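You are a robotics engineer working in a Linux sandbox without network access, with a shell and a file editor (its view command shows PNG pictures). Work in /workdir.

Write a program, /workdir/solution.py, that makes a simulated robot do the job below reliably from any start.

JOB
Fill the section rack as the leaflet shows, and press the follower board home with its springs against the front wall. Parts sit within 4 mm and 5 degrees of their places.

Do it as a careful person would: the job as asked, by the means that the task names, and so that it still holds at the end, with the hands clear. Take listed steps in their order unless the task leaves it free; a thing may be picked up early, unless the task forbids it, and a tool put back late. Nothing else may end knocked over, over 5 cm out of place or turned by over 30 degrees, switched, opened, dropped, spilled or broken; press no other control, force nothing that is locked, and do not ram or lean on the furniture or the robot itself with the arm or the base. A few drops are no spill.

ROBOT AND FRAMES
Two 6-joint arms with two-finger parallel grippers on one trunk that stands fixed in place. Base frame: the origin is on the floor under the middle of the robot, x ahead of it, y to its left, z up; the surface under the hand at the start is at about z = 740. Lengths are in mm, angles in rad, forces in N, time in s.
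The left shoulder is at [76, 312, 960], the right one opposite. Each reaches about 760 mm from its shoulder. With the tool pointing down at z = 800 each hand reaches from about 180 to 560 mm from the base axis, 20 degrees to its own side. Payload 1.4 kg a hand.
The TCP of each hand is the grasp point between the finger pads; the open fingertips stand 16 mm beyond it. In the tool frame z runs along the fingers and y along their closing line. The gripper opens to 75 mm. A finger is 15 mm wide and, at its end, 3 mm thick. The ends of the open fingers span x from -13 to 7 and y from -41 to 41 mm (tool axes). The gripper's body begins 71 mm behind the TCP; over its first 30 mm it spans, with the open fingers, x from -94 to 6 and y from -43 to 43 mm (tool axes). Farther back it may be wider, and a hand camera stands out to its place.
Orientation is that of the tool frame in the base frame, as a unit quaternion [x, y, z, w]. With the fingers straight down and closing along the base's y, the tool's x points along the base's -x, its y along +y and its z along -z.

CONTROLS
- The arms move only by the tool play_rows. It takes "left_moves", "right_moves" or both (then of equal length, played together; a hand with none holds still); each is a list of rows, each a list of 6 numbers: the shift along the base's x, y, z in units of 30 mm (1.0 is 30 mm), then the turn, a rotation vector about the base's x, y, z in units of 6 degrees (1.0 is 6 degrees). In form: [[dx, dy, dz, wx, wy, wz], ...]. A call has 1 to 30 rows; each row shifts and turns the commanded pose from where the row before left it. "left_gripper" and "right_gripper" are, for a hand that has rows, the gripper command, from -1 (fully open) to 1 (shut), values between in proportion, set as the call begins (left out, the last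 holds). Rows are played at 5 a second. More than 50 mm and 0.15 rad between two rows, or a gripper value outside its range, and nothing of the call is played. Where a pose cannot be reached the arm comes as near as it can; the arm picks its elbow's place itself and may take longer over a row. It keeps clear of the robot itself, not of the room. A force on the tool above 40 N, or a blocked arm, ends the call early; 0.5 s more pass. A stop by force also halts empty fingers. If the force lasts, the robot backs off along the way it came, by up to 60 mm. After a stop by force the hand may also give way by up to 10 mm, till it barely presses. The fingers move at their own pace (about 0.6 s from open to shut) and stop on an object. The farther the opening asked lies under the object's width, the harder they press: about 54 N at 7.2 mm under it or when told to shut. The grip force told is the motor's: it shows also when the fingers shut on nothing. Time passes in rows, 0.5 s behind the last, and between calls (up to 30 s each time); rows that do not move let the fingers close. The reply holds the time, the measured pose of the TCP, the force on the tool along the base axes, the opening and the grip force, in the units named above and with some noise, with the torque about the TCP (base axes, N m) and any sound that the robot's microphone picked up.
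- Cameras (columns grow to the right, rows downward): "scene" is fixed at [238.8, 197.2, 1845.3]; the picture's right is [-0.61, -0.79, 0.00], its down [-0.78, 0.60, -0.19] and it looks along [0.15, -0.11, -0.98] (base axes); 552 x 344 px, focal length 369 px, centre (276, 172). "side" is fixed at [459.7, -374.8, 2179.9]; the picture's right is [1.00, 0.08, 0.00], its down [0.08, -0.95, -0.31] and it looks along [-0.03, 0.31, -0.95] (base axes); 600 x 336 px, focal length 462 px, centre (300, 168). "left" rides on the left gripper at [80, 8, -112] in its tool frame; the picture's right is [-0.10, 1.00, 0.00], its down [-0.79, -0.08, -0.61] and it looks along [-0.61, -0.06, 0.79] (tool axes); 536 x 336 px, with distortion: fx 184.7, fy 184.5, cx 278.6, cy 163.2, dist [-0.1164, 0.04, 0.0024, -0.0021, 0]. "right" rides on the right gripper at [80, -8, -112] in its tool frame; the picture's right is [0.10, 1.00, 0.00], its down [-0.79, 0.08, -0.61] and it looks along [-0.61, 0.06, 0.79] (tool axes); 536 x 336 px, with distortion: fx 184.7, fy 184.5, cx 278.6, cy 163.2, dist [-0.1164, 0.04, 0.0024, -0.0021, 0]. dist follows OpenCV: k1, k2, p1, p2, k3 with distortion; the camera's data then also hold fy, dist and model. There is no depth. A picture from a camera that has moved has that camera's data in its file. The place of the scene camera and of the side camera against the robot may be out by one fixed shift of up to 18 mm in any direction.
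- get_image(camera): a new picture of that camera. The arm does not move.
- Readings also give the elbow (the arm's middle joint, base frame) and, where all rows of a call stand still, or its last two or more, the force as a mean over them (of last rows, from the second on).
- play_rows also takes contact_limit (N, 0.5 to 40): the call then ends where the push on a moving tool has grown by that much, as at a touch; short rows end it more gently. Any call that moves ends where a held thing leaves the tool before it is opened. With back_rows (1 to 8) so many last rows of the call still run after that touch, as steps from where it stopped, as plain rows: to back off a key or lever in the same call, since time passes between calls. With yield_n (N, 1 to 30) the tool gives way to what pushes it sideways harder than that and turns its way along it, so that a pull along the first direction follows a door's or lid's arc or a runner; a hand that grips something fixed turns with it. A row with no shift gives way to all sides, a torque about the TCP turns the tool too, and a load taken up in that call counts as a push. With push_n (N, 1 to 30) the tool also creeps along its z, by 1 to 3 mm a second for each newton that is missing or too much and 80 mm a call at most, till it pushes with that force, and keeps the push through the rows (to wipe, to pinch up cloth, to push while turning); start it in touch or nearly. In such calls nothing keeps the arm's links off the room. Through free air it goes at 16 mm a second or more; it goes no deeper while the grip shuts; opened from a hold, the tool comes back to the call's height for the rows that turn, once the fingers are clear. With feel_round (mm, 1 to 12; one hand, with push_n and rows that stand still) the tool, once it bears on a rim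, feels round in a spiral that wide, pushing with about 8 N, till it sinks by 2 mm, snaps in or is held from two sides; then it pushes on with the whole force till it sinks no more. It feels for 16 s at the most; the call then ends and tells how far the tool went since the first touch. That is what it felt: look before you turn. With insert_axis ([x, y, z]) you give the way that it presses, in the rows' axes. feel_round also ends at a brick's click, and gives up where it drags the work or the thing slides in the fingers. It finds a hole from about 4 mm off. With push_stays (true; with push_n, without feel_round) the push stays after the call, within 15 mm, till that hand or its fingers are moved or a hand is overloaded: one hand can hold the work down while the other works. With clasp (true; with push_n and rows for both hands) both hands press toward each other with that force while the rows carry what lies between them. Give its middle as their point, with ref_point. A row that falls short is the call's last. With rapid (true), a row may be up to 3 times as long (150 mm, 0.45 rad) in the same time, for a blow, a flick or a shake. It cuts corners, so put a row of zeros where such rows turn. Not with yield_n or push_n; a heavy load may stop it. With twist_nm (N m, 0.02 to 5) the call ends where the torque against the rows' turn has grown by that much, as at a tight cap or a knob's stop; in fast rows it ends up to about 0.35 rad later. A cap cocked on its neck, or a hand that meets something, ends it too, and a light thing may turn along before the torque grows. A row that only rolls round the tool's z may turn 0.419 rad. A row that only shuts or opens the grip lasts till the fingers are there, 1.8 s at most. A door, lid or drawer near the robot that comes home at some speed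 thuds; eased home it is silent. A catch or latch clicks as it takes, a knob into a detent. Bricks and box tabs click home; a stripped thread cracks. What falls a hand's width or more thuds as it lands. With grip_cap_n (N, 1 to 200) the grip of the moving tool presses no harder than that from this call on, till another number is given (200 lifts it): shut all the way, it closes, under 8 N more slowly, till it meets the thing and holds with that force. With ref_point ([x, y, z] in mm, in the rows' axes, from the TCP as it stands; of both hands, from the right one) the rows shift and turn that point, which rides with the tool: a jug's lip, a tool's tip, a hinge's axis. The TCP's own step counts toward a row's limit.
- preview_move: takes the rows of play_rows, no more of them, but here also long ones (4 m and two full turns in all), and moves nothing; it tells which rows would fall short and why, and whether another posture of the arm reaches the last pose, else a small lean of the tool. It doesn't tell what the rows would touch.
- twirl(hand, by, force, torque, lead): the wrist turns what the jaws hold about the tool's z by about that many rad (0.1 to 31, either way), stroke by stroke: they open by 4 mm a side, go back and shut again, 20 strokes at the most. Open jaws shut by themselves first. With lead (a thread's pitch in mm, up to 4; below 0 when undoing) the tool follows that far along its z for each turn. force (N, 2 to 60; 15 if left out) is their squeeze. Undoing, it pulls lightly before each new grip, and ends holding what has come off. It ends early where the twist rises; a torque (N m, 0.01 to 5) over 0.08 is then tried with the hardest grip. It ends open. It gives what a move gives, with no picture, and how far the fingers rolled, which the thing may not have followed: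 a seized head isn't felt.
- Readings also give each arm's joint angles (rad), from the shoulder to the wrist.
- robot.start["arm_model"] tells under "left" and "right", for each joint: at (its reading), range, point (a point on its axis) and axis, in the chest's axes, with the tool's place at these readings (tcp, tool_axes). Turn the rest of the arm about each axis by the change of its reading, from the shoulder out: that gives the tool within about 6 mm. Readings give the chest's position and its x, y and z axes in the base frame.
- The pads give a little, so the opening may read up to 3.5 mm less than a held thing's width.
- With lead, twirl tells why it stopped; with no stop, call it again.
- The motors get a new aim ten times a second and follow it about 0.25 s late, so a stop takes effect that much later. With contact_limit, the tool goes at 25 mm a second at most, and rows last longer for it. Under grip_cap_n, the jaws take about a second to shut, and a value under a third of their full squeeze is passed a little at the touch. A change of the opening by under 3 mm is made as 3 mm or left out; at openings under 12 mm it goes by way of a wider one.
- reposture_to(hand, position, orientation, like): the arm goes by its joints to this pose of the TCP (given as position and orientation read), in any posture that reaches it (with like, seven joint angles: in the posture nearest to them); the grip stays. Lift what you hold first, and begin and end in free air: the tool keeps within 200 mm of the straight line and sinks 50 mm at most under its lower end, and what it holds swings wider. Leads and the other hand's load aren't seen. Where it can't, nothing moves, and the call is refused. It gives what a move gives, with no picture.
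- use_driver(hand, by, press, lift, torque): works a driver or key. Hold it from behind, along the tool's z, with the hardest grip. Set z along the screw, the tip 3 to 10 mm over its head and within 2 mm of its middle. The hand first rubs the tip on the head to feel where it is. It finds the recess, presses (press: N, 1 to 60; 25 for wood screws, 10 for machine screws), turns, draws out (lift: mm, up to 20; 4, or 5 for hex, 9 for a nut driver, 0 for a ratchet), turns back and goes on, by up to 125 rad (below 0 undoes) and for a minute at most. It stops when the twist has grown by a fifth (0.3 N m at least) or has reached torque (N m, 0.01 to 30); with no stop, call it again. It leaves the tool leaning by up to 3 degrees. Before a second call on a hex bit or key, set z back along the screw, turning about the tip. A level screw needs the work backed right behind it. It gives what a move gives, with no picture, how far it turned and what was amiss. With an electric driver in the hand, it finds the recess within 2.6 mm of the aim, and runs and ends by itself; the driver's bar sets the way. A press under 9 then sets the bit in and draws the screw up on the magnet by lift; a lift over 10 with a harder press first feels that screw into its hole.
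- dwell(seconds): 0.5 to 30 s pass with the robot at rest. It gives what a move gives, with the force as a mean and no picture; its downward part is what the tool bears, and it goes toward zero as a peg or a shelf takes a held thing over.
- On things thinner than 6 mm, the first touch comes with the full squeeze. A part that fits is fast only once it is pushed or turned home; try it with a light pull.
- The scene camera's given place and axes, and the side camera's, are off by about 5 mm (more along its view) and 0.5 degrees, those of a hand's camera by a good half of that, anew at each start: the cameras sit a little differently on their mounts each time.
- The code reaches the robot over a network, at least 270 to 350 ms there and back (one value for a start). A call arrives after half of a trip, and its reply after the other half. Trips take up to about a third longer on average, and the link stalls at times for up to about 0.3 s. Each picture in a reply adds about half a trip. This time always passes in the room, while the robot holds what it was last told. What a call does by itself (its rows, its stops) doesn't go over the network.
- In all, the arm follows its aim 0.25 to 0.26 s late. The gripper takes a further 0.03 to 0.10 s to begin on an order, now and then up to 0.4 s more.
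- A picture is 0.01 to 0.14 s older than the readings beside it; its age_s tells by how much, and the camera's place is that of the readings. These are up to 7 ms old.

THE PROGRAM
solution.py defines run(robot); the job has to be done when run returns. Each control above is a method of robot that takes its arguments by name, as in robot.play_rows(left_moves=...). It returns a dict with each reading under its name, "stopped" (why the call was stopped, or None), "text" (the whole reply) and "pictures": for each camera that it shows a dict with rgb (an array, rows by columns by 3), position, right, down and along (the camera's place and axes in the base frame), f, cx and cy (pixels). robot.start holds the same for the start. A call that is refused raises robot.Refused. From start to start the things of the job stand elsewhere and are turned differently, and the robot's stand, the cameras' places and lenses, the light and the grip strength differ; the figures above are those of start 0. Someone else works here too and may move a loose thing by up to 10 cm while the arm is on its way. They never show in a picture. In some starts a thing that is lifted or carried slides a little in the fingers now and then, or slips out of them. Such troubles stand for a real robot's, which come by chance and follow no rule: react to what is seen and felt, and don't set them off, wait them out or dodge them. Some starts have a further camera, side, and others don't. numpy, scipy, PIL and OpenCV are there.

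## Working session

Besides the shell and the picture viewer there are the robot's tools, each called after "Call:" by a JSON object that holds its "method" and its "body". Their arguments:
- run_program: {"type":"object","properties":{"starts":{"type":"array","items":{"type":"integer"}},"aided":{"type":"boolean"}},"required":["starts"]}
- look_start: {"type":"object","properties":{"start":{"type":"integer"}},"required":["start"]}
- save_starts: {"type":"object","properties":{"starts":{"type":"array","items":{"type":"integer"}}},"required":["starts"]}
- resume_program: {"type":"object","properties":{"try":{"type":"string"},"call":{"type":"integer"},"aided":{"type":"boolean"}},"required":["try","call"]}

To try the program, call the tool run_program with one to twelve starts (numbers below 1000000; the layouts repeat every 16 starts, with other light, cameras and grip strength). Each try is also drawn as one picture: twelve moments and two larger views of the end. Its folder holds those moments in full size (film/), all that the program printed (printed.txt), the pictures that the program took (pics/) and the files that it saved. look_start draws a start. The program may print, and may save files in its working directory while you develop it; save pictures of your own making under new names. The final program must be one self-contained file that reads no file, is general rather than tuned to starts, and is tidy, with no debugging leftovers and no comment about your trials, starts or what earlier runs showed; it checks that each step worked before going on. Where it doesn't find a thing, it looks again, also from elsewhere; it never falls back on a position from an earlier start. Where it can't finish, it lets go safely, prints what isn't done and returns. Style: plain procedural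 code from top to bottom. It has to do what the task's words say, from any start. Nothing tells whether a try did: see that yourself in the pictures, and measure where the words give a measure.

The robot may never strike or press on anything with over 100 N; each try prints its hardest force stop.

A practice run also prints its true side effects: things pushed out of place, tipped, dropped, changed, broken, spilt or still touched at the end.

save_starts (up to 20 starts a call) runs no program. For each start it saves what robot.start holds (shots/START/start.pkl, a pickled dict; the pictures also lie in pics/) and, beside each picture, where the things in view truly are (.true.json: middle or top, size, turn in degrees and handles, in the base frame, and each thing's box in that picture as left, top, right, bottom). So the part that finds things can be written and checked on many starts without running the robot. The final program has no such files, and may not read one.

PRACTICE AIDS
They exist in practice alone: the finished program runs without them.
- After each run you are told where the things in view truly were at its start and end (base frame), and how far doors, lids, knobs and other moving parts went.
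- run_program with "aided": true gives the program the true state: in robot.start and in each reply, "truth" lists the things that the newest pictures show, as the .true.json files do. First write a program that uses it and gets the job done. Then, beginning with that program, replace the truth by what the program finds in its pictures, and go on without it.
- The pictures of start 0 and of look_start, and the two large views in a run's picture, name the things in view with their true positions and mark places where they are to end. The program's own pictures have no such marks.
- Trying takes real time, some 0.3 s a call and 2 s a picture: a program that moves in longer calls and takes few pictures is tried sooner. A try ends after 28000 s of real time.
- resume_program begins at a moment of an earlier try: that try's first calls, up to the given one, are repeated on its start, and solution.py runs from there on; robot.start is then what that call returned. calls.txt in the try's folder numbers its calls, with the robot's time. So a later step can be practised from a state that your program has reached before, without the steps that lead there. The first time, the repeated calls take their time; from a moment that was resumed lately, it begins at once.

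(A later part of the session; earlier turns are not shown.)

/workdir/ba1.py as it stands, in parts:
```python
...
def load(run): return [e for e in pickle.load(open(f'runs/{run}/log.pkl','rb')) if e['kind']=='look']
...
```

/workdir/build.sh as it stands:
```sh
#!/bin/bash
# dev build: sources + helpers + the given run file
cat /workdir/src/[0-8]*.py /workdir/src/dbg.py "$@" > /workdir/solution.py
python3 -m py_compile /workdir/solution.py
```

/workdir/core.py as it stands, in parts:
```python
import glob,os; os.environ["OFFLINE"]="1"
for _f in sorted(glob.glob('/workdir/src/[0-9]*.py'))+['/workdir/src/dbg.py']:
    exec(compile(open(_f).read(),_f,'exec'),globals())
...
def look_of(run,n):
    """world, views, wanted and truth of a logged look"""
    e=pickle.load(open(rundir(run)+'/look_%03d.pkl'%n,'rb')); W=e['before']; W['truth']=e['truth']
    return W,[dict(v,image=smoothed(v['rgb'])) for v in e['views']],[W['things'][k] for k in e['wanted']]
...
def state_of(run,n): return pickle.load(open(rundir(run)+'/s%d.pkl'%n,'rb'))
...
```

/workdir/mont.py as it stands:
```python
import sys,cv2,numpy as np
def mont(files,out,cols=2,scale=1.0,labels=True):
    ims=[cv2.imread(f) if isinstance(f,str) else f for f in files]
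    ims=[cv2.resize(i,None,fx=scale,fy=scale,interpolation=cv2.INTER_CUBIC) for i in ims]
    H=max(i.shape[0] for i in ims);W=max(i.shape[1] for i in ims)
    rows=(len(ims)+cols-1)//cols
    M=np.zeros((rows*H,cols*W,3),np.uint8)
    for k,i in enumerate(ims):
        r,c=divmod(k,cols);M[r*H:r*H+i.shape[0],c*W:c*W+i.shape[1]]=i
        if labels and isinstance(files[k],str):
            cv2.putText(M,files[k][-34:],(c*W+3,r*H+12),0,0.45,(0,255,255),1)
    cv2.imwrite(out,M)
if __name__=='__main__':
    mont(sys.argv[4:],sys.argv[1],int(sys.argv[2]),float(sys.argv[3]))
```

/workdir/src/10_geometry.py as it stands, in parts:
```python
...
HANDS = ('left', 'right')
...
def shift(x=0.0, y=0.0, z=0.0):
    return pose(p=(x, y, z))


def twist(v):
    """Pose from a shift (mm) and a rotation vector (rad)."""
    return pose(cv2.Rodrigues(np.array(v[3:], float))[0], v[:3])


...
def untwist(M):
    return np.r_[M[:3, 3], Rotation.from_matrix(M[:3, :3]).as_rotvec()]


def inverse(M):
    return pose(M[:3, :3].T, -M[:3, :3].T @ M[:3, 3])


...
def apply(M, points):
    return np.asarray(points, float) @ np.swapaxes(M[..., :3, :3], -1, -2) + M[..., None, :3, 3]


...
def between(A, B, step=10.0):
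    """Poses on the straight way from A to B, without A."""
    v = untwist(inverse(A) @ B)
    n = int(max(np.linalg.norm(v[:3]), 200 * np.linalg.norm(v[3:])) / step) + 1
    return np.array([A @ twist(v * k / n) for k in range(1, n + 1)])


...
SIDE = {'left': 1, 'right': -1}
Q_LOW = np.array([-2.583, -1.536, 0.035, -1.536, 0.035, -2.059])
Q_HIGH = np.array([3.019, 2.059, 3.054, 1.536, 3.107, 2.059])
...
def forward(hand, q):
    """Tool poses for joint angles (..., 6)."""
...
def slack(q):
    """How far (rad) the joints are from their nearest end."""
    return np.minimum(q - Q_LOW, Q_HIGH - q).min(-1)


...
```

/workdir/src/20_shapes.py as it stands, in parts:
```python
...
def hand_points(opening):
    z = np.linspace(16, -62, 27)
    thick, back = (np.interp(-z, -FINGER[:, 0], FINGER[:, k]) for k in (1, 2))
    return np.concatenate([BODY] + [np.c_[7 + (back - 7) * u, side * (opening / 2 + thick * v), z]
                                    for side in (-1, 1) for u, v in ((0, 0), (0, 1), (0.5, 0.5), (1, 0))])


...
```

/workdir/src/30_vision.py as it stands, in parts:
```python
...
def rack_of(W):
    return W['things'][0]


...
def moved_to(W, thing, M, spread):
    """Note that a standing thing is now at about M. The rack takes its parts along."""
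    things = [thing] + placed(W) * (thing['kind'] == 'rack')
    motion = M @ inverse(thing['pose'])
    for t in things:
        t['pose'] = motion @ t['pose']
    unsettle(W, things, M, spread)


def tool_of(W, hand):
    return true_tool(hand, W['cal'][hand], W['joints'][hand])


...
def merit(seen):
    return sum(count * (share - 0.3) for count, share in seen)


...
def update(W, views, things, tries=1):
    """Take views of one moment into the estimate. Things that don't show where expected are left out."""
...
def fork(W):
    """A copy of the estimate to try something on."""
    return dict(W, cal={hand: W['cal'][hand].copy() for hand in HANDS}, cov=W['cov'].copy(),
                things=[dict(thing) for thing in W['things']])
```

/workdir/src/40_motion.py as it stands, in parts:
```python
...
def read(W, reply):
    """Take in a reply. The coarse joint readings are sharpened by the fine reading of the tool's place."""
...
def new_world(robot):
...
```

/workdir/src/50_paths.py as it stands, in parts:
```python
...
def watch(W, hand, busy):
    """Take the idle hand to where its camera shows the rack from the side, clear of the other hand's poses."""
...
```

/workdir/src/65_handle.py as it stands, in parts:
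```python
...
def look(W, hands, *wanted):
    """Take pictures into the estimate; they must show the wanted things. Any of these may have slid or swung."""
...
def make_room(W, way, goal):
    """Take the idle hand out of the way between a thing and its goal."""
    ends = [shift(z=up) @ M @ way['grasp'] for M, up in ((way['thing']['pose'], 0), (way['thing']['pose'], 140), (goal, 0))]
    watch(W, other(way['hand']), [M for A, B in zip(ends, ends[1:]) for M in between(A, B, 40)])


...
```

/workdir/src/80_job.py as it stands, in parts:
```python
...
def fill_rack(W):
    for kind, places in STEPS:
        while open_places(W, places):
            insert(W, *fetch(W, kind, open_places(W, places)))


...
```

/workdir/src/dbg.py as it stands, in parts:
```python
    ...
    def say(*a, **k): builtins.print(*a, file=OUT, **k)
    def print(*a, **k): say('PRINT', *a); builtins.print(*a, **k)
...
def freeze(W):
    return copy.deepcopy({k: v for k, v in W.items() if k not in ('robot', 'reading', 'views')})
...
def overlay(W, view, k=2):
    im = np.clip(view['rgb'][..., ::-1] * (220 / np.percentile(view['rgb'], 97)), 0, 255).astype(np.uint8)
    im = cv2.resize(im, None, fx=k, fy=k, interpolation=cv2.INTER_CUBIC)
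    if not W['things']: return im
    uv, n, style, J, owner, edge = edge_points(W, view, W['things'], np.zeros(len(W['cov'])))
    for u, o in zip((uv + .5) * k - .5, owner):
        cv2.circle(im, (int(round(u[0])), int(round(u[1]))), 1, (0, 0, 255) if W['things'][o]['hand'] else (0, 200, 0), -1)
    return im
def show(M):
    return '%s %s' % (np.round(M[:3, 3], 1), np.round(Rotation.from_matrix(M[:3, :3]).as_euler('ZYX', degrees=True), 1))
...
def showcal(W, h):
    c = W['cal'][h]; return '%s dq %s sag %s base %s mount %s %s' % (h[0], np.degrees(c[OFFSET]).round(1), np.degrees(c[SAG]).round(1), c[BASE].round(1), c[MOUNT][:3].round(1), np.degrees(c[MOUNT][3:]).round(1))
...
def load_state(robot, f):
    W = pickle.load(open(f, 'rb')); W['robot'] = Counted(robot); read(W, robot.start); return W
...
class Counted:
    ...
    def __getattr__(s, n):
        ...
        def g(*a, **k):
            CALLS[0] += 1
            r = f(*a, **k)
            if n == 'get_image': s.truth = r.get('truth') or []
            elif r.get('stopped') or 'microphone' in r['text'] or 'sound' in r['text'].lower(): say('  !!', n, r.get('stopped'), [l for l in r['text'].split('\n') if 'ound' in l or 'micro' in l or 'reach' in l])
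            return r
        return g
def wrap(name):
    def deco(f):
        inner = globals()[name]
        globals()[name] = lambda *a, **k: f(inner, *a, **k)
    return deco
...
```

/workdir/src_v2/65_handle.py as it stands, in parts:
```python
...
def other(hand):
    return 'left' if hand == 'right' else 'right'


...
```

View /workdir/runs/019_start12/ov_030.jpg

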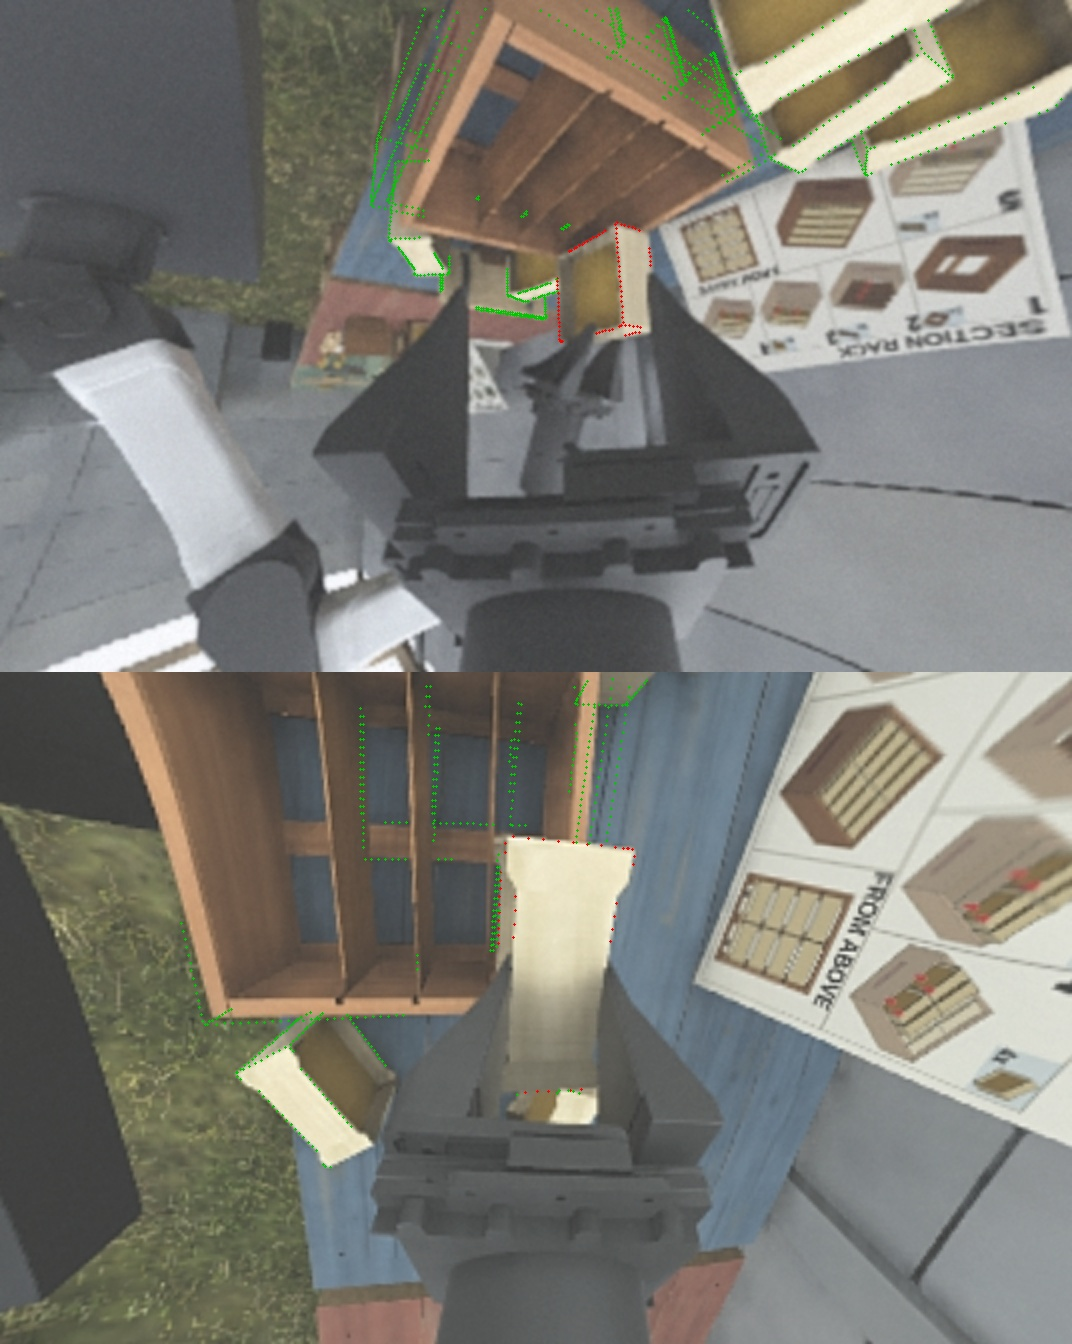

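```bash
cd /workdir; ls runs/019_start13 runs/019_start13/pics | head -60; cat > t33.py <<'EOF'
from core import *
W,views,wanted=look_of(sys.argv[1],int(sys.argv[2]))
for h in HANDS: print(h,np.degrees(W['joints'][h]).round(1), [np.degrees(v['joints'][h]).round(1) for v in views])
cv2.imwrite('v/a.jpg',np.vstack([overlay(W,v) for v in views]))
for v in views:
    T=fork(W); update(T,[v],T['things'],1); print(v['hand'],[(t['kind'][:3],t['seen'][0],round(t['seen'][1],2)) for t in T['things']])
EOF
python3 t33.py 019_start12 30; python3 t33.py 019_start6 27
```

```text
runs/019_start13:
calls.txt
film
film.png
look_001.pkl
out.txt
ov_001.jpg
pics
printed.txt
s1.pkl
solution.py
stock_1.pkl

runs/019_start13/pics:
000_left.json
000_left.png
000_right.json
000_right.png
000_scene.json
000_scene.png
000_side.json
000_side.png
006_left.json
006_left.png
009_left.json
009_left.png
011_left.json
011_left.png
014_left.json
014_left.png
016_left.json
016_left.png
019_left.json
019_left.png
023_left.json
023_left.png
026_left.json
026_left.png
028_left.json
028_left.png
033_right.json
033_right.png
036_right.json
036_right.png
038_right.json
038_right.png
041_right.json
041_right.png
044_right.json
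044_right.png
047_right.json
047_right.png
050_right.json
050_right.png
053_right.json
053_right.png
055_right.json
055_right.png
064_left.json
064_left.png
left [ 46.9 -11.7 111.1  41.8  89.7  -0.9] [array([ 46.9, -11.8, 111.3,  41.7,  89.8,  -1. ]), array([ 46.9, -11.7, 111.1,  41.8,  89.7,  -0.9])]
right [11.6 38.9 59.6 75.9 72.9 97.1] [array([11.6, 38.9, 59.6, 75.9, 72.9, 97.1]), array([11.7, 38.9, 59.5, 75.8, 72.9, 97.2])]
left [('rac', 208, np.float64(0.45)), ('sec', 94, np.float64(0.75)), ('sec', 50, np.float64(0.84)), ('sec', 0, np.float64(0.0)), ('sec', 57, np.float64(0.66)), ('sec', 91, np.float64(0.82)), ('sec', 79, np.float64(0.78)), ('sec', 0, np.float64(0.0)), ('sec', 58, np.float64(0.72)), ('fol', 109, np.float64(0.54)), ('sep', 0, np.float64(0.0)), ('sep', 0, np.float64(0.0)), ('sep', 26, np.float64(0.62))]
right [('rac', 153, np.float64(0.67)), ('sec', 40, np.float64(0.87)), ('sec', 0, np.float64(0.0)), ('sec', 0, np.float64(0.0)), ('sec', 5, np.float64(0.63)), ('sec', 94, np.float64(0.79)), ('sec', 17, np.float64(0.7)), ('sec', 0, np.float64(0.0)), ('sec', 0, np.float64(0.0)), ('fol', 0, np.float64(0.0)), ('sep', 50, np.float64(0.78)), ('sep', 34, np.float64(0.58)), ('sep', 27, np.float64(0.57))]
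left [-0.3 30.6 67.2 78.6 75.8 92.6] [array([-0.4, 30.5, 67.2, 78.7, 75.8, 92.4]), array([-0.3, 30.6, 67.2, 78.6, 75.8, 92.6])]
right [57.3  4.6 95.8 42.9 95.3  6. ] [array([57.3,  4.6, 95.8, 42.9, 95.3,  6. ]), array([57.4,  4.5, 95.8, 43. , 95.3,  6.2])]
left [('rac', 328, np.float64(0.4)), ('sec', 71, np.float64(0.67)), ('sec', 62, np.float64(0.83)), ('sec', 0, np.float64(0.0)), ('sec', 0, np.float64(0.0)), ('sec', 0, np.float64(0.0)), ('sec', 0, np.float64(0.0)), ('sec', 111, np.float64(0.74)), ('sec', 0, np.float64(0.0)), ('fol', 0, np.float64(0.0)), ('sep', 61, np.float64(0.57)), ('sep', 81, np.float64(0.45)), ('sep', 78, np.float64(0.64))]
right [('rac', 356, np.float64(0.65)), ('sec', 94, np.float64(0.58)), ('sec', 76, np.float64(0.79)), ('sec', 0, np.float64(0.0)), ('sec', 0, np.float64(0.0)), ('sec', 29, np.float64(0.86)), ('sec', 26, np.float64(0.66)), ('sec', 122, np.float64(0.75)), ('sec', 104, np.float64(0.74)), ('fol', 0, np.float64(0.0)), ('sep', 69, np.float64(0.25)), ('sep', 46, np.float64(0.18)), ('sep', 80, np.float64(0.59))]
```

View /workdir/v/a.jpg

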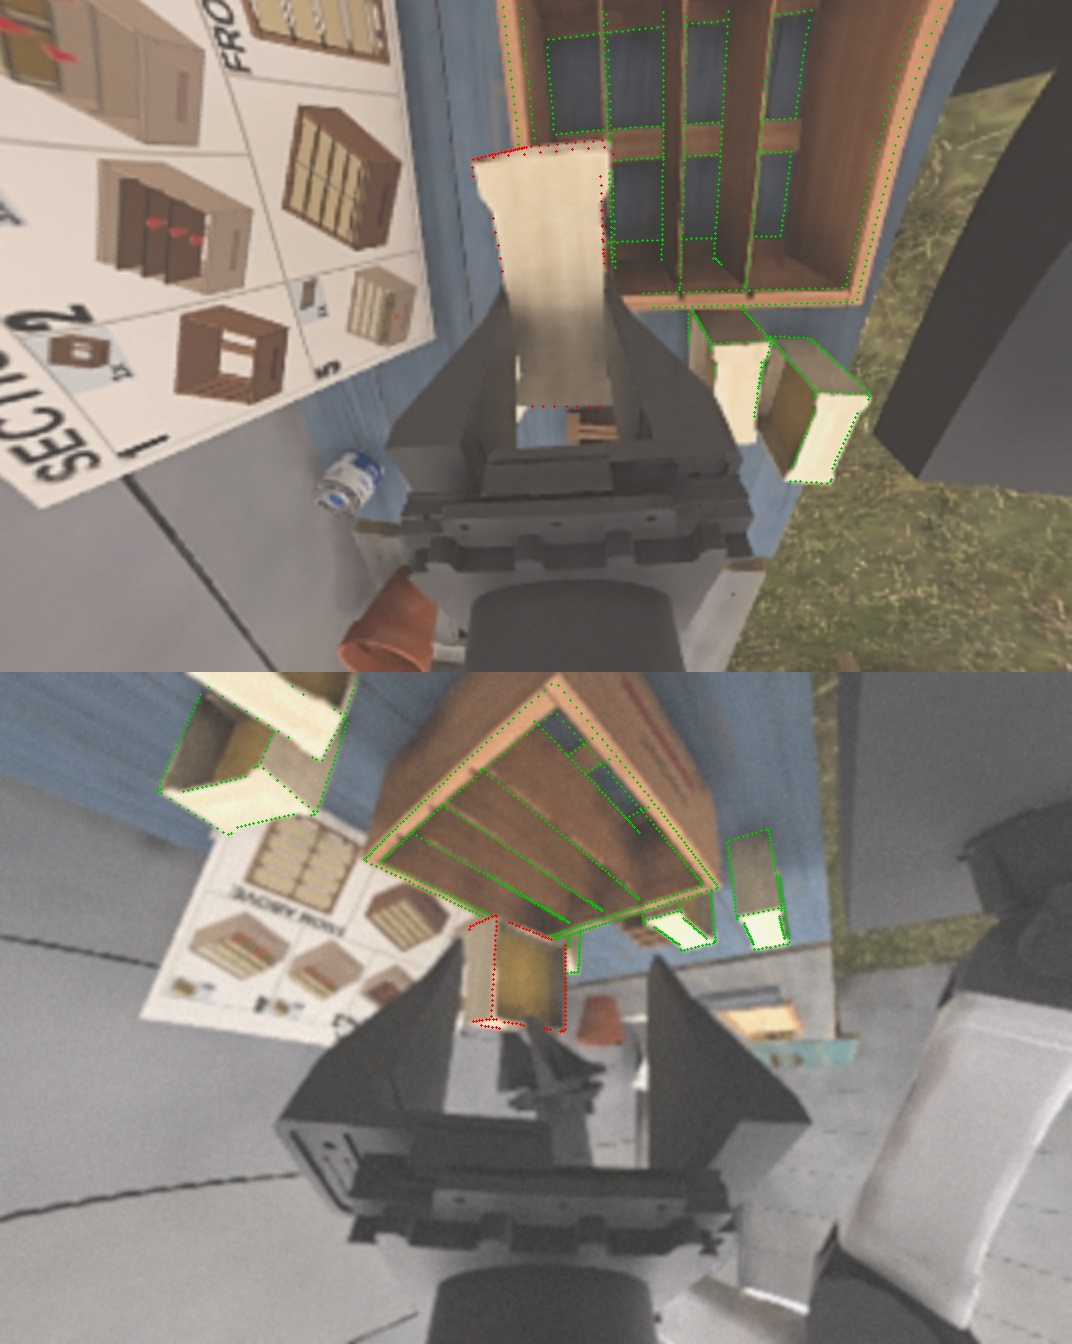

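```bash
cd /workdir; cat > t34.py <<'EOF'
from core import *
import core
for run,n in (('019_start12',30),('019_start6',27)):
  for k in range(n-4,n+1):
    W,views,wanted=look_of(run,k)
    print(k,show(rack_of(W)['pose']),'sd',np.sqrt(np.diag(W['cov'])[rack_of(W)['at']]).round(3),'min eig %.2g'%np.linalg.eigvalsh(W['cov'])[0])
    for h in HANDS: print('    ',showcal(W,h))
EOF
python3 t34.py
```

```text
26 [412.8 -59.8 740.2] [-84.8   0.1  -0.1] sd [0.9  0.6  0.08 0.   0.   0.  ] min eig 5.6e-09
     l dq [-0.6  1.2 -0.2  0.4 -1.1  0.5] sag [ 0.4 -0.5  0.6] base [ 9.   1.8  2.   0.  -0.   0. ] mount [ 0.6 -0.9 -2.3] [ 0.2  0.1 -0.2]
     r dq [ 0.2  0.1 -0.2 -6.4 -0.8  1.3] sag [0.5 0.2 0. ] base [-15.1  -4.    1.9  -0.   -0.    0. ] mount [-0.7 -0.6 -9.2] [-0.1 -0.   0. ]
27 [412.7 -59.8 740.3] [-84.7   0.1  -0.1] sd [0.9  0.6  0.08 0.   0.   0.  ] min eig 5.8e-09
     l dq [-0.6  1.2 -0.2  0.4 -1.1  0.5] sag [ 0.4 -0.4  0.6] base [ 9.   1.7  1.9  0.  -0.   0. ] mount [ 0.6 -0.9 -2.3] [ 0.2  0.1 -0.2]
     r dq [ 0.2  0.1 -0.2 -6.4 -0.8  1.3] sag [0.5 0.2 0. ] base [-15.1  -4.    1.9  -0.   -0.    0. ] mount [-0.7 -0.5 -9.2] [-0.1 -0.   0. ]
28 [412.9 -59.7 740.3] [-84.8   0.1  -0.1] sd [0.91 0.57 0.07 0.   0.   0.  ] min eig 6.9e-09
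     l dq [-0.7  1.2 -0.3  0.5 -1.1  0.4] sag [ 0.4 -0.5  0.6] base [ 8.8  1.5  1.6  0.  -0.   0. ] mount [ 0.6 -0.8 -2.4] [ 0.2  0.1 -0.2]
     r dq [ 0.2  0.1 -0.2 -6.4 -0.8  1.3] sag [0.5 0.2 0. ] base [-15.   -4.1   1.9  -0.   -0.    0. ] mount [-0.7 -0.5 -9.2] [-0.1 -0.   0. ]
29 [412.7 -59.1 740.3] [-85.    0.1  -0.1] sd [0.89 0.62 0.07 0.   0.   0.  ] min eig 9.4e-09
     l dq [-0.6  1.2 -0.3  0.5 -1.1  0.4] sag [ 0.4 -0.5  0.6] base [ 9.   1.7  1.6  0.  -0.   0. ] mount [ 0.6 -0.8 -2.3] [ 0.2  0.1 -0.2]
     r dq [ 0.2  0.1 -0.1 -6.4 -0.7  1.3] sag [0.5 0.1 0. ] base [-15.2  -3.8   2.   -0.    0.    0. ] mount [-0.7 -0.5 -9.3] [-0.1 -0.   0. ]
30 [413.1 -58.  740.3] [-85.3   0.1  -0.1] sd [0.88 0.9  0.07 0.   0.   0.  ] min eig 9.2e-09
     l dq [-0.6  1.2 -0.3  0.5 -1.1  0.4] sag [ 0.4 -0.5  0.6] base [ 9.   1.7  1.6  0.  -0.   0. ] mount [ 0.6 -0.8 -2.3] [ 0.2  0.1 -0.2]
     r dq [ 0.2  0.1 -0.1 -6.5 -0.7  1.3] sag [0.5 0.1 0.1] base [-15.1  -3.8   2.2  -0.   -0.    0. ] mount [-0.7 -0.6 -9.3] [-0.1 -0.   0.1]
23 [406.6 151.  740.1] [-86.1  -0.    0. ] sd [0.95 0.62 0.07 0.   0.   0.  ] min eig 6.6e-09
     l dq [ 0.1  0.2 -0.2 -3.   1.1  2. ] sag [ 0.6 -0.4  0.3] base [-7.3  0.3 -0.4  0.  -0.  -0. ] mount [-0.2  1.8 -5.3] [-0.1  0.2  0.1]
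     r dq [ 0.3  0.9  0.2 -0.8 -0.2  2.3] sag [ 0.5 -0.1  0.1] base [ 4.6 -2.6  2.3 -0.  -0.   0. ] mount [-0.8  1.9  0.9] [0.3 0.  0.1]
24 [406.3 151.3 740.1] [-86.1  -0.    0. ] sd [0.95 0.63 0.07 0.   0.   0.  ] min eig 6.9e-09
     l dq [ 0.1  0.2 -0.2 -3.   1.1  2. ] sag [ 0.6 -0.3  0.3] base [-7.3  0.2 -0.5  0.  -0.  -0. ] mount [-0.2  1.9 -5.3] [-0.1  0.3  0.1]
     r dq [ 0.3  0.9  0.2 -0.8 -0.2  2.3] sag [ 0.5 -0.1  0.1] base [ 4.6 -2.5  2.3 -0.  -0.   0. ] mount [-0.8  1.8  0.9] [0.3 0.  0.1]
25 [406.7 151.1 740.1] [-86.2  -0.    0. ] sd [0.96 0.59 0.07 0.   0.   0.  ] min eig 7.5e-09
     l dq [ 0.1  0.1 -0.2 -2.9  1.1  2. ] sag [ 0.6 -0.4  0.4] base [-7.   0.1 -0.7  0.  -0.  -0. ] mount [-0.2  1.9 -5.3] [-0.1  0.3  0.1]
     r dq [ 0.3  0.9  0.2 -0.8 -0.2  2.3] sag [ 0.5 -0.1  0.1] base [ 5.  -2.5  2.2 -0.  -0.   0. ] mount [-0.8  1.8  0.9] [0.3 0.  0.1]
26 [406.1 151.6 740.1] [-86.1  -0.    0. ] sd [0.99 0.86 0.07 0.   0.   0.01] min eig 1.3e-08
     l dq [ 0.1  0.1 -0.2 -2.9  1.1  2. ] sag [ 0.6 -0.3  0.4] base [-7.1  0.2 -0.5  0.  -0.  -0. ] mount [-0.3  1.7 -5.2] [-0.1  0.3  0.1]
     r dq [ 0.3  0.9  0.2 -0.8 -0.2  2.3] sag [ 0.5 -0.1  0.1] base [ 5.  -2.6  2.2 -0.  -0.   0. ] mount [-0.8  1.9  0.9] [0.3 0.  0.1]
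27 [406.1 151.6 740.1] [-86.1  -0.    0. ] sd [1.4  1.29 0.07 0.   0.   0.01] min eig 1.3e-08
     l dq [ 0.1  0.2 -0.2 -2.9  1.1  1.9] sag [ 0.6 -0.3  0.4] base [-7.1  0.2 -0.8  0.  -0.  -0. ] mount [-0.3  1.9 -5.3] [-0.1  0.3  0. ]
     r dq [ 0.3  0.9  0.2 -0.8 -0.2  2.3] sag [ 0.5 -0.1  0.1] base [ 4.9 -2.6  2.2 -0.  -0.   0. ] mount [-0.8  1.9  0.9] [0.3 0.  0.1]
```

```bash
cd /workdir; cat > t35.py <<'EOF'
from core import *
import core
W,views,wanted=look_of(sys.argv[1],int(sys.argv[2]))
vs=iter(views); core.snap=lambda W,h: next(vs)
_fit=fit
def f(W,views,things,dx,reaches):
    r=_fit(W,views,things,dx,reaches)
    print(len(reaches),'merit %.0f'%merit(r[2]),'rack dx',r[0][rack_of(W)['at']][:3].round(1),'held',r[0][wanted[-1]['at']][:3].round(1),[(t['kind'][:3],c,round(float(s),2)) for t,(c,s) in zip(things,r[2]) if c>14])
    return r
core.fit=f
try: look(W,[v['hand'] for v in views],*wanted)
except Trouble as e: print(e)
EOF
python3 t35.py 019_start6 27 | cut -c1-330
```

```text
6 merit 431 rack dx [-0.5 -0.3  0. ] held [-0.  -0.2 -0.2] [('rac', 744, 0.39), ('sec', 165, 0.67), ('sec', 133, 0.8), ('sec', 29, 0.84), ('sec', 24, 0.65), ('sec', 220, 0.73), ('sec', 104, 0.76), ('sep', 122, 0.28), ('sep', 164, 0.47), ('sep', 201, 0.51)]
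6 merit 430 rack dx [-0.7 -0.2  0. ] held [-0.  -0.2 -0.2] [('rac', 746, 0.39), ('sec', 165, 0.68), ('sec', 133, 0.8), ('sec', 29, 0.84), ('sec', 24, 0.64), ('sec', 220, 0.73), ('sec', 104, 0.75), ('sep', 120, 0.3), ('sep', 164, 0.46), ('sep', 201, 0.5)]
2 merit 370 rack dx [-0.9 -0.3  0. ] held [-0.1 -0.3 -0.5] [('sec', 165, 0.66), ('sec', 133, 0.81), ('sec', 29, 0.85), ('sec', 24, 0.64), ('sec', 220, 0.74), ('sec', 104, 0.74), ('sep', 162, 0.47), ('sep', 200, 0.54)]
6 merit 143 rack dx [ 3.9  3.5 -0. ] held [ 0.1 -0.1 -0.3] [('rac', 955, 0.21), ('sec', 164, 0.67), ('sec', 132, 0.81), ('sec', 29, 0.86), ('sec', 25, 0.66), ('sec', 214, 0.75), ('sec', 104, 0.75), ('sep', 125, 0.26), ('sep', 153, 0.28), ('sep', 211, 0.02)]
6 merit 144 rack dx [ 4.1  3.5 -0. ] held [ 0.1 -0.1 -0.3] [('rac', 954, 0.21), ('sec', 164, 0.67), ('sec', 132, 0.81), ('sec', 29, 0.86), ('sec', 25, 0.66), ('sec', 214, 0.75), ('sec', 104, 0.75), ('sep', 125, 0.27), ('sep', 153, 0.29), ('sep', 211, 0.02)]
6 merit 72 rack dx [-0.5  3.9  0.1] held [ 0.  -0.  -0.2] [('rac', 949, 0.18), ('sec', 164, 0.69), ('sec', 121, 0.8), ('sec', 29, 0.85), ('sec', 23, 0.69), ('sec', 200, 0.75), ('sec', 104, 0.75), ('sep', 147, 0.17), ('sep', 163, 0.2), ('sep', 227, 0.01)]
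6 merit 71 rack dx [-5.   3.6  0.1] held [ 0.1 -0.  -0.1] [('rac', 943, 0.15), ('sec', 165, 0.68), ('sec', 117, 0.8), ('sec', 29, 0.86), ('sec', 22, 0.67), ('sec', 212, 0.75), ('sec', 104, 0.76), ('sep', 133, 0.22), ('sep', 159, 0.27), ('sep', 217, 0.03)]
6 merit 86 rack dx [-4.5 -2.5  0. ] held [ 0.  -0.  -0.3] [('rac', 1021, 0.18), ('sec', 165, 0.68), ('sec', 118, 0.8), ('sec', 29, 0.86), ('sec', 22, 0.67), ('sec', 202, 0.75), ('sec', 104, 0.75), ('sep', 192, 0.16), ('sep', 184, 0.32), ('sep', 236, 0.09)]
6 merit 148 rack dx [ 4.2  3.4 -0. ] held [ 0.1 -0.1 -0.3] [('rac', 954, 0.21), ('sec', 164, 0.66), ('sec', 132, 0.81), ('sec', 29, 0.86), ('sec', 26, 0.65), ('sec', 214, 0.75), ('sec', 104, 0.75), ('sep', 124, 0.27), ('sep', 153, 0.3), ('sep', 208, 0.02)]
6 merit 94 rack dx [ 4.8  3.5 -0.1] held [20.8  1.9 -0.6] [('rac', 917, 0.21), ('sec', 177, 0.29), ('sec', 132, 0.82), ('sec', 29, 0.86), ('sec', 38, 0.52), ('sec', 214, 0.75), ('sec', 104, 0.74), ('sep', 118, 0.29), ('sep', 156, 0.31), ('sep', 201, 0.02)]
6 merit 51 rack dx [ 1.9 -1.2 -0. ] held [ 0.  -0.1 -0.3] [('rac', 1029, 0.14), ('sec', 164, 0.68), ('sec', 131, 0.81), ('sec', 29, 0.86), ('sec', 22, 0.67), ('sec', 204, 0.75), ('sec', 104, 0.75), ('sep', 202, 0.14), ('sep', 182, 0.3), ('sep', 232, 0.1)]
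6 merit 144 rack dx [ 4.1  3.5 -0. ] held [ 0.1 -0.1 -0.3] [('rac', 954, 0.21), ('sec', 164, 0.67), ('sec', 132, 0.81), ('sec', 29, 0.86), ('sec', 25, 0.66), ('sec', 214, 0.75), ('sec', 104, 0.74), ('sep', 125, 0.26), ('sep', 153, 0.29), ('sep', 211, 0.02)]
6 merit 151 rack dx [ 4.5  3.4 -0. ] held [ 0.1 -0.2 -0.3] [('rac', 948, 0.21), ('sec', 165, 0.66), ('sec', 132, 0.81), ('sec', 29, 0.86), ('sec', 26, 0.65), ('sec', 214, 0.75), ('sec', 104, 0.74), ('sep', 122, 0.28), ('sep', 154, 0.32), ('sep', 204, 0.02)]
6 merit 45 rack dx [ 0.4 -0.9 -0. ] held [ 0.  -0.1 -0.3] [('rac', 1027, 0.14), ('sec', 164, 0.68), ('sec', 127, 0.81), ('sec', 30, 0.86), ('sec', 22, 0.67), ('sec', 204, 0.75), ('sec', 104, 0.75), ('sep', 204, 0.13), ('sep', 180, 0.3), ('sep', 231, 0.09)]
6 merit 176 rack dx [ 3.6  2.2 -0. ] held [ 0.  -0.1 -0.3] [('rac', 944, 0.21), ('sec', 164, 0.67), ('sec', 132, 0.81), ('sec', 29, 0.86), ('sec', 26, 0.64), ('sec', 214, 0.74), ('sec', 104, 0.76), ('sep', 118, 0.29), ('sep', 154, 0.4), ('sep', 198, 0.02)]
2 merit 292 rack dx [ 0.  0. -0.] held [ 0.  -0.1 -0.3] [('sec', 164, 0.68), ('sec', 123, 0.81), ('sec', 29, 0.86), ('sec', 24, 0.65), ('sec', 212, 0.75), ('sec', 104, 0.76)]
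the rack is not where it should be
```

```bash
cd /workdir; python3 - <<'EOF'
s=open('src/30_vision.py').read()
s=s.replace("    motion = M @ inverse(thing['pose'])\n","    motion = twist(untwist(M @ inverse(thing['pose'])))\n")
open('src/30_vision.py','w').write(s)
s=open('src/dbg.py').read()
s=s.replace("""elif r.get('stopped') or 'microphone' in r['text'] or 'sound' in r['text'].lower(): say('  !!', n, r.get('stopped'), [l for l in r['text'].split('\\n') if 'ound' in l or 'micro' in l or 'reach' in l])""",
"""else:
                L = [l for l in r.get('text', '').split('\\n') if l and not l.startswith(('t:', 'left_', 'right_', 'chest', 'truth', 'truly'))]
                if r.get('stopped') or any('reach' in l or 'ound' in l or 'heard' in l for l in L): say('  !!', n, r.get('stopped'), [l[:300] for l in L], [np.degrees(np.delete(r[h + '_joint angles'], 2)).round() for h in HANDS if h + '_moves' in k])""")
s+='''    @wrap('run')
    def _(f, robot):
        try: f(robot)
        except Exception: say(traceback.format_exc()[-900:]); builtins.print('CRASH')
'''
open('src/dbg.py','w').write(s)
EOF
cat > t36.py <<'EOF'
from core import *
import core
def fplay(W,hand,commands):
    c=np.clip(commands, Q_LOW + 0.004, Q_HIGH - 0.004)
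    print(hand,len(c),'min slack %.1f'%np.degrees(slack(commands).min()))
    for q in commands[::3]: print('   ',np.degrees(q).round(),forward(hand,q)[:3,3].round())
    W['joints'][hand]=commands[-1]; raise SystemExit
core.play=fplay
W=state_of('019_start1',2)
print({h:np.degrees(W['joints'][h]).round() for h in HANDS})
fill_rack(W)
EOF
python3 t36.py; python3 - <<'EOF'
import json,glob
for f in sorted(glob.glob('/workdir/runs/019_start13/film/*'))[-3:]: print(f)
EOF
cat runs/019_start13/printed.txt | head
```

```text
{'left': array([ 55.,  19., 103.,  59.,  88., -33.]), 'right': array([ 22.,  -9., 107.,  46.,  66., -28.])}
right 15 min slack 41.1
    [ 22.  -9. 107.  46.  66. -28.] [ 353. -129. 1033.]
    [ 30. -11. 110.  47.  73. -20.] [ 322. -110. 1023.]
    [ 41. -12. 111.  47.  82.  -8.] [ 286.  -83. 1016.]
    [ 48. -13. 113.  47.  89.  -0.] [ 262.  -68. 1013.]
    [ 48. -13. 113.  47.  89.  -0.] [ 262.  -68. 1013.]
/workdir/runs/019_start13/film/09_133s.png
/workdir/runs/019_start13/film/10_150s.png
/workdir/runs/019_start13/film/11_162s.png
Traceback (most recent call last):
  File "solution.py", line 1523, in run
    bring_rack_near(W)
    ~~~~~~~~~~~~~~~^^^
  File "solution.py", line 1490, in bring_rack_near
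    move(W, way)
```

```bash
cd /workdir; python3 - <<'EOF'
s=open('src/65_handle.py').read()
s=s.replace('''    """Take the idle hand out of the way between a thing and its goal."""
    ends = [shift(z=up) @ M @ way['grasp'] for M, up in ((way['thing']['pose'], 0), (way['thing']['pose'], 140), (goal, 0))]
    watch(W, other(way['hand']), [M for A, B in zip(ends, ends[1:]) for M in between(A, B, 40)])
''','''    """Take the idle hand out of the way that the other will go, to a thing and on to its goal."""
    at, to = way['thing']['pose'] @ way['grasp'], goal @ way['grasp']
    ends = [tool_of(W, way['hand']), shift(z=40) @ at, at, shift(z=140) @ at, shift(z=40) @ to, to]
    watch(W, other(way['hand']), ends[:1] + [M for A, B in zip(ends, ends[1:]) for M in between(A, B, 40)])
''')
open('src/65_handle.py','w').write(s)
EOF
cat > ex/r1.py <<'EOF'

def run(robot):
    W = new_world(robot)
    for h in HANDS: say(np.degrees(W['joints'][h]).round(), W['reading'][h+'_position'])
    for dz in (10, 20, 40, 80):
        r = robot.preview_move(left_moves=[[0, 0, dz/30, 0, 0, 0]]); say(dz, r['text'][:600])
    for dx in (-10, -20, -40):
        r = robot.preview_move(left_moves=[[dx/30, 0, 0, 0, 0, 0]]); say('x', dx, r['text'][:600])
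EOF
./build.sh ex/r1.py
```

```text
(no output)
```

Call:
{"method": "resume_program", "body": {"try": "019_start13", "call": 54, "aided": true}}

```text
start 13: the program crashed; ended at 161 s after 0 calls; force stops 0; side effects: none; picture: runs/020_start13/film.png
truly, at the start (base frame, mm): section rack middle [431.0, 11.0, 798.0], turned -87.0 degrees; separator middle [425.0, 389.0, 792.0], turned 0.0 degrees; separator middle [425.0, 356.0, 792.0], turned 0.0 degrees; separator middle [425.0, 321.0, 792.0], turned 0.0 degrees; comb section middle [521.0, 237.0, 794.0], turned -88.0 degrees; comb section middle [506.0, -247.0, 794.0], turned -99.0 degrees; comb section middle [436.0, 223.0, 794.0], turned -97.0 degrees; comb section middle [420.0, -251.0, 794.0], turned -93.0 degrees; comb section middle [346.0, 226.0, 794.0], turned -88.0 degrees; comb section middle [334.0, -218.0, 794.0], turned -90.0 degrees; comb section middle [268.0, 237.0, 794.0], turned -89.0 degrees; comb section middle [245.0, -208.0, 794.0], turned -82.0 degrees; sprung follower board middle [425.0, -354.0, 802.0], turned -180.0 degrees
truly, at the end (base frame, mm): section rack middle [361.0, -6.0, 798.0], turned -87.0 degrees; separator middle [425.0, 389.0, 792.0], turned 0.0 degrees; separator middle [425.0, 356.0, 792.0], turned 0.0 degrees; separator middle [425.0, 321.0, 792.0], turned 0.0 degrees; comb section middle [521.0, 237.0, 794.0], turned -88.0 degrees; comb section middle [506.0, -247.0, 794.0], turned -99.0 degrees; comb section middle [436.0, 223.0, 794.0], turned -97.0 degrees; comb section middle [420.0, -251.0, 794.0], turned -93.0 degrees; comb section middle [346.0, 226.0, 794.0], turned -88.0 degrees; comb section middle [334.0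, -218.0, 794.0], turned -90.0 degrees; comb section middle [268.0, 237.0, 794.0], turned -89.0 degrees; comb section middle [245.0, -208.0, 794.0], turned -82.0 degrees; sprung follower board middle [425.0, -354.0, 802.0], turned -180.0 degrees
Traceback (most recent call last):
  File "solution.py", line 1657, in run
    W = new_world(robot)
  File "solution.py", line 1601, in <lambda>
    globals()[name] = lambda *a, **k: f(inner, *a, **k)
                                      ~^^^^^^^^^^^^^^^^
  File "solution.py", line 1607, in _
    W = f(robot); W['robot'] = Counted(robot); return W
  File "solution.py", line 791, in new_world
    W['mount'] = {hand: inverse(W['command'][hand]) @ camera_of(robot.start['pictures'][hand]) for hand in HANDS}
                                                                ~~~~~~~~~~~~~~~~~~~~~~~^^^^^^
KeyError: 'left'
```

```bash
cd /workdir; cat runs/020_start13/out.txt
```

```text
(no output)
```

View /workdir/runs/019_start13/film/11_162s.png

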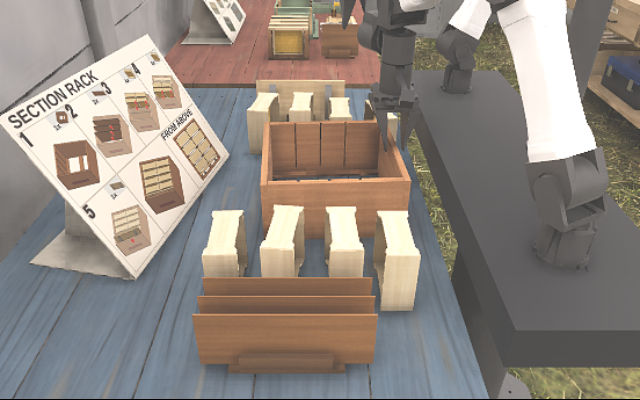

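```bash
cd /workdir; cat > ex/r1.py <<'EOF'

def run(robot):
    W = load_state(robot, '/workdir/runs/019_start13/s1.pkl')
    for h in HANDS: say(np.degrees(W['joints'][h]).round(), W['reading'][h+'_position'], W['reading'][h+'_elbow'])
    for dz in (10, 20, 40, 80):
        r = robot.preview_move(left_moves=[[0, 0, dz/30, 0, 0, 0]]); say(dz, r['text'][:600])
    for dx in (-10, -20, -40):
        r = robot.preview_move(left_moves=[[dx/30, 0, 0, 0, 0, 0]]); say('x', dx, r['text'][:600])
    pickle.dump(freeze(W), open('w.pkl','wb'))
EOF
./build.sh ex/r1.py
```

```text
(no output)
```

Call:
{"method": "resume_program", "body": {"try": "019_start13", "call": 54}}

```text
start 13: the program ran to its end; ended at 164 s after 7 calls; force stops 0; side effects: none; picture: runs/021_start13/film.png
truly, at the start (base frame, mm): section rack middle [431.0, 11.0, 798.0], turned -87.0 degrees; separator middle [425.0, 389.0, 792.0], turned 0.0 degrees; separator middle [425.0, 356.0, 792.0], turned 0.0 degrees; separator middle [425.0, 321.0, 792.0], turned 0.0 degrees; comb section middle [521.0, 237.0, 794.0], turned -88.0 degrees; comb section middle [506.0, -247.0, 794.0], turned -99.0 degrees; comb section middle [436.0, 223.0, 794.0], turned -97.0 degrees; comb section middle [420.0, -251.0, 794.0], turned -93.0 degrees; comb section middle [346.0, 226.0, 794.0], turned -88.0 degrees; comb section middle [334.0, -218.0, 794.0], turned -90.0 degrees; comb section middle [268.0, 237.0, 794.0], turned -89.0 degrees; comb section middle [245.0, -208.0, 794.0], turned -82.0 degrees; sprung follower board middle [425.0, -354.0, 802.0], turned -180.0 degrees
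truly, at the end (base frame, mm): section rack middle [361.0, -6.0, 798.0], turned -87.0 degrees; separator middle [425.0, 389.0, 792.0], turned 0.0 degrees; separator middle [425.0, 356.0, 792.0], turned 0.0 degrees; separator middle [425.0, 321.0, 792.0], turned 0.0 degrees; comb section middle [521.0, 237.0, 794.0], turned -88.0 degrees; comb section middle [506.0, -247.0, 794.0], turned -99.0 degrees; comb section middle [436.0, 223.0, 794.0], turned -97.0 degrees; comb section middle [420.0, -251.0, 794.0], turned -93.0 degrees; comb section middle [346.0, 226.0, 794.0], turned -88.0 degrees; comb section middle [334.0, -218.0, 794.0], turned -90.0 degrees; comb section middle [268.0, 237.0, 794.0], turned -89.0 degrees; comb section middle [245.0, -208.0, 794.0], turned -82.0 degrees; sprung follower board middle [425.0, -354.0, 802.0], turned -180.0 degrees
```

```bash
cd /workdir; cat runs/021_start13/out.txt
```

```text
[ 63.  31.  92.  53.  88. -23.] [233.8, -23.9, 857.5] [129.9, 159.0, 1184.9]
[ 12. -23. 117.  55.  62. -38.] [297.5, -193.7, 1026.4] [-22.0, -318.0, 1203.0]
10 every row is in reach
20 every row is in reach
40 left hand would fall short: row 1 (row 1: the arm would meet the other arm; short by 20.0 mm and 0.0 rad; no clear posture reaches the last pose from here; it does with the tool turned by [-0.017, 0.262, -0.017] rad about the base axes)
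80 left hand would fall short: row 1 (row 1: the arm would meet the other arm; short by 60.0 mm and 0.0 rad; no clear posture reaches the last pose from here; it does with the tool turned by [-0.017, 0.262, -0.017] rad about the base axes)
x -10 every row is in reach
x -20 every row is in reach
x -40 every row is in reach
```

```bash
cd /workdir; cat > t37.py <<'EOF'
from core import *
W=pickle.load(open('runs/021_start13/w.pkl','rb'))
for nominal in (0,1):
  T={h:(forward(h,W['joints'][h]) if nominal else tool_of(W,h)) for h in HANDS}
  for dz in (0,20,40):
    A=apply(shift(z=dz)@T['left'],hand_points(W['opening']['left'])); B=apply(T['right'],hand_points(75))
    d,k=cKDTree(A).query(B); i=d.argmin()
    print(dz,'%.0f'%d.min(),hand_points(W['opening']['left'])[k[i]],hand_points(75)[i])
print(W['opening'])
EOF
python3 t37.py; python3 -c "
import pickle
s=pickle.load(open('/workdir/shots/0/start.pkl','rb'))
print(s['arm_model']['left'])"
```

```text
0 71 [ -80.    36.  -162.5] [-3.  37.5 16. ]
20 72 [ -80.    36.  -162.5] [-3.  37.5 16. ]
40 62 [ -94.    27.6 -101. ] [-3.  37.5 16. ]
0 73 [ -80.    36.  -162.5] [-3.  37.5 16. ]
20 63 [ -94.    27.6 -101. ] [-3.  37.5 16. ]
40 55 [ -94.    27.6 -101. ] [-3.  37.5 16. ]
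{'left': 29.8, 'right': 75.0}
{'at': [-0.64804, 0.08988, 0.0, 1.64358, 1.41494, 1.57446, -0.63408], 'range': [[-2.58309, 3.01942], [-1.53589, 2.05949], [0.0, 0.0], [0.03491, 3.05433], [-1.53589, 1.53589], [0.03491, 3.10669], [-2.05949, 2.05949]], 'point': [[60.0, 300.0, -40.9], [76.0, 312.1, 0.0], [76.0, 312.1, 0.0], [94.9, 326.4, 262.9], [295.4, 478.2, 282.5], [326.4, 501.7, 208.2], [294.7, 477.8, 173.2]], 'axis': [[0.0, 0.0, -1.0], [-0.6036, 0.7973, 0.0], [0.0, 0.0, 0.0], [-0.6036, 0.7973, 0.0], [-0.6036, 0.7973, 0.0], [0.7973, 0.6036, -0.0067], [0.0075, 0.0011, 1.0]], 'slides': [False, False, False, False, False, False, False], 'tcp': [249.7, 477.1, 42.5], 'tool_axes': [[-0.9999, -0.0139, 0.0076], [-0.0139, 0.9999, -0.001], [-0.0075, -0.0011, -1.0]]}
```

```bash
cd /workdir; cat > ex/r1.py <<'EOF'

def run(robot):
    import re
    W = load_state(robot, '/workdir/runs/019_start13/s1.pkl')
    T = {h: forward(h, W['joints'][h]) for h in HANDS}; rng = np.random.default_rng(1); out = []
    for k in range(90):
        h = HANDS[k % 2]
        d = np.r_[rng.uniform(-60, 90), -SIDE[h] * rng.uniform(60, 200), rng.uniform(0, 160) if h == 'left' else rng.uniform(-100, 100)]
        w = np.r_[rng.uniform(-15, 15, 2), rng.uniform(-70, 70)]
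        n = 30
        r = robot.preview_move(**{h + '_moves': [np.r_[d / 30 / n, w / 6 / n].tolist()] * n})
        m = re.search(r'row (\d+): ([^;]*);', r['text'])
        if m: out.append((h, d, w, int(m.group(1)), m.group(2)))
    pickle.dump((T, W['opening'], out), open('probe.pkl', 'wb')); say(r['text'])
EOF
./build.sh ex/r1.py
```

```text
(no output)
```

Call:
{"method": "resume_program", "body": {"try": "019_start13", "call": 54}}

```text
start 13: the program ran to its end; ended at 195 s after 90 calls; force stops 0; side effects: none; picture: runs/022_start13/film.png
truly, at the start (base frame, mm): section rack middle [431.0, 11.0, 798.0], turned -87.0 degrees; separator middle [425.0, 389.0, 792.0], turned 0.0 degrees; separator middle [425.0, 356.0, 792.0], turned 0.0 degrees; separator middle [425.0, 321.0, 792.0], turned 0.0 degrees; comb section middle [521.0, 237.0, 794.0], turned -88.0 degrees; comb section middle [506.0, -247.0, 794.0], turned -99.0 degrees; comb section middle [436.0, 223.0, 794.0], turned -97.0 degrees; comb section middle [420.0, -251.0, 794.0], turned -93.0 degrees; comb section middle [346.0, 226.0, 794.0], turned -88.0 degrees; comb section middle [334.0, -218.0, 794.0], turned -90.0 degrees; comb section middle [268.0, 237.0, 794.0], turned -89.0 degrees; comb section middle [245.0, -208.0, 794.0], turned -82.0 degrees; sprung follower board middle [425.0, -354.0, 802.0], turned -180.0 degrees
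truly, at the end (base frame, mm): section rack middle [361.0, -6.0, 798.0], turned -87.0 degrees; separator middle [425.0, 389.0, 792.0], turned 0.0 degrees; separator middle [425.0, 356.0, 792.0], turned 0.0 degrees; separator middle [425.0, 321.0, 792.0], turned 0.0 degrees; comb section middle [521.0, 237.0, 794.0], turned -88.0 degrees; comb section middle [506.0, -247.0, 794.0], turned -99.0 degrees; comb section middle [436.0, 223.0, 794.0], turned -97.0 degrees; comb section middle [420.0, -251.0, 794.0], turned -93.0 degrees; comb section middle [346.0, 226.0, 794.0], turned -88.0 degrees; comb section middle [334.0, -218.0, 794.0], turned -90.0 degrees; comb section middle [268.0, 237.0, 794.0], turned -89.0 degrees; comb section middle [245.0, -208.0, 794.0], turned -82.0 degrees; sprung follower board middle [425.0, -354.0, 802.0], turned -180.0 degrees
```

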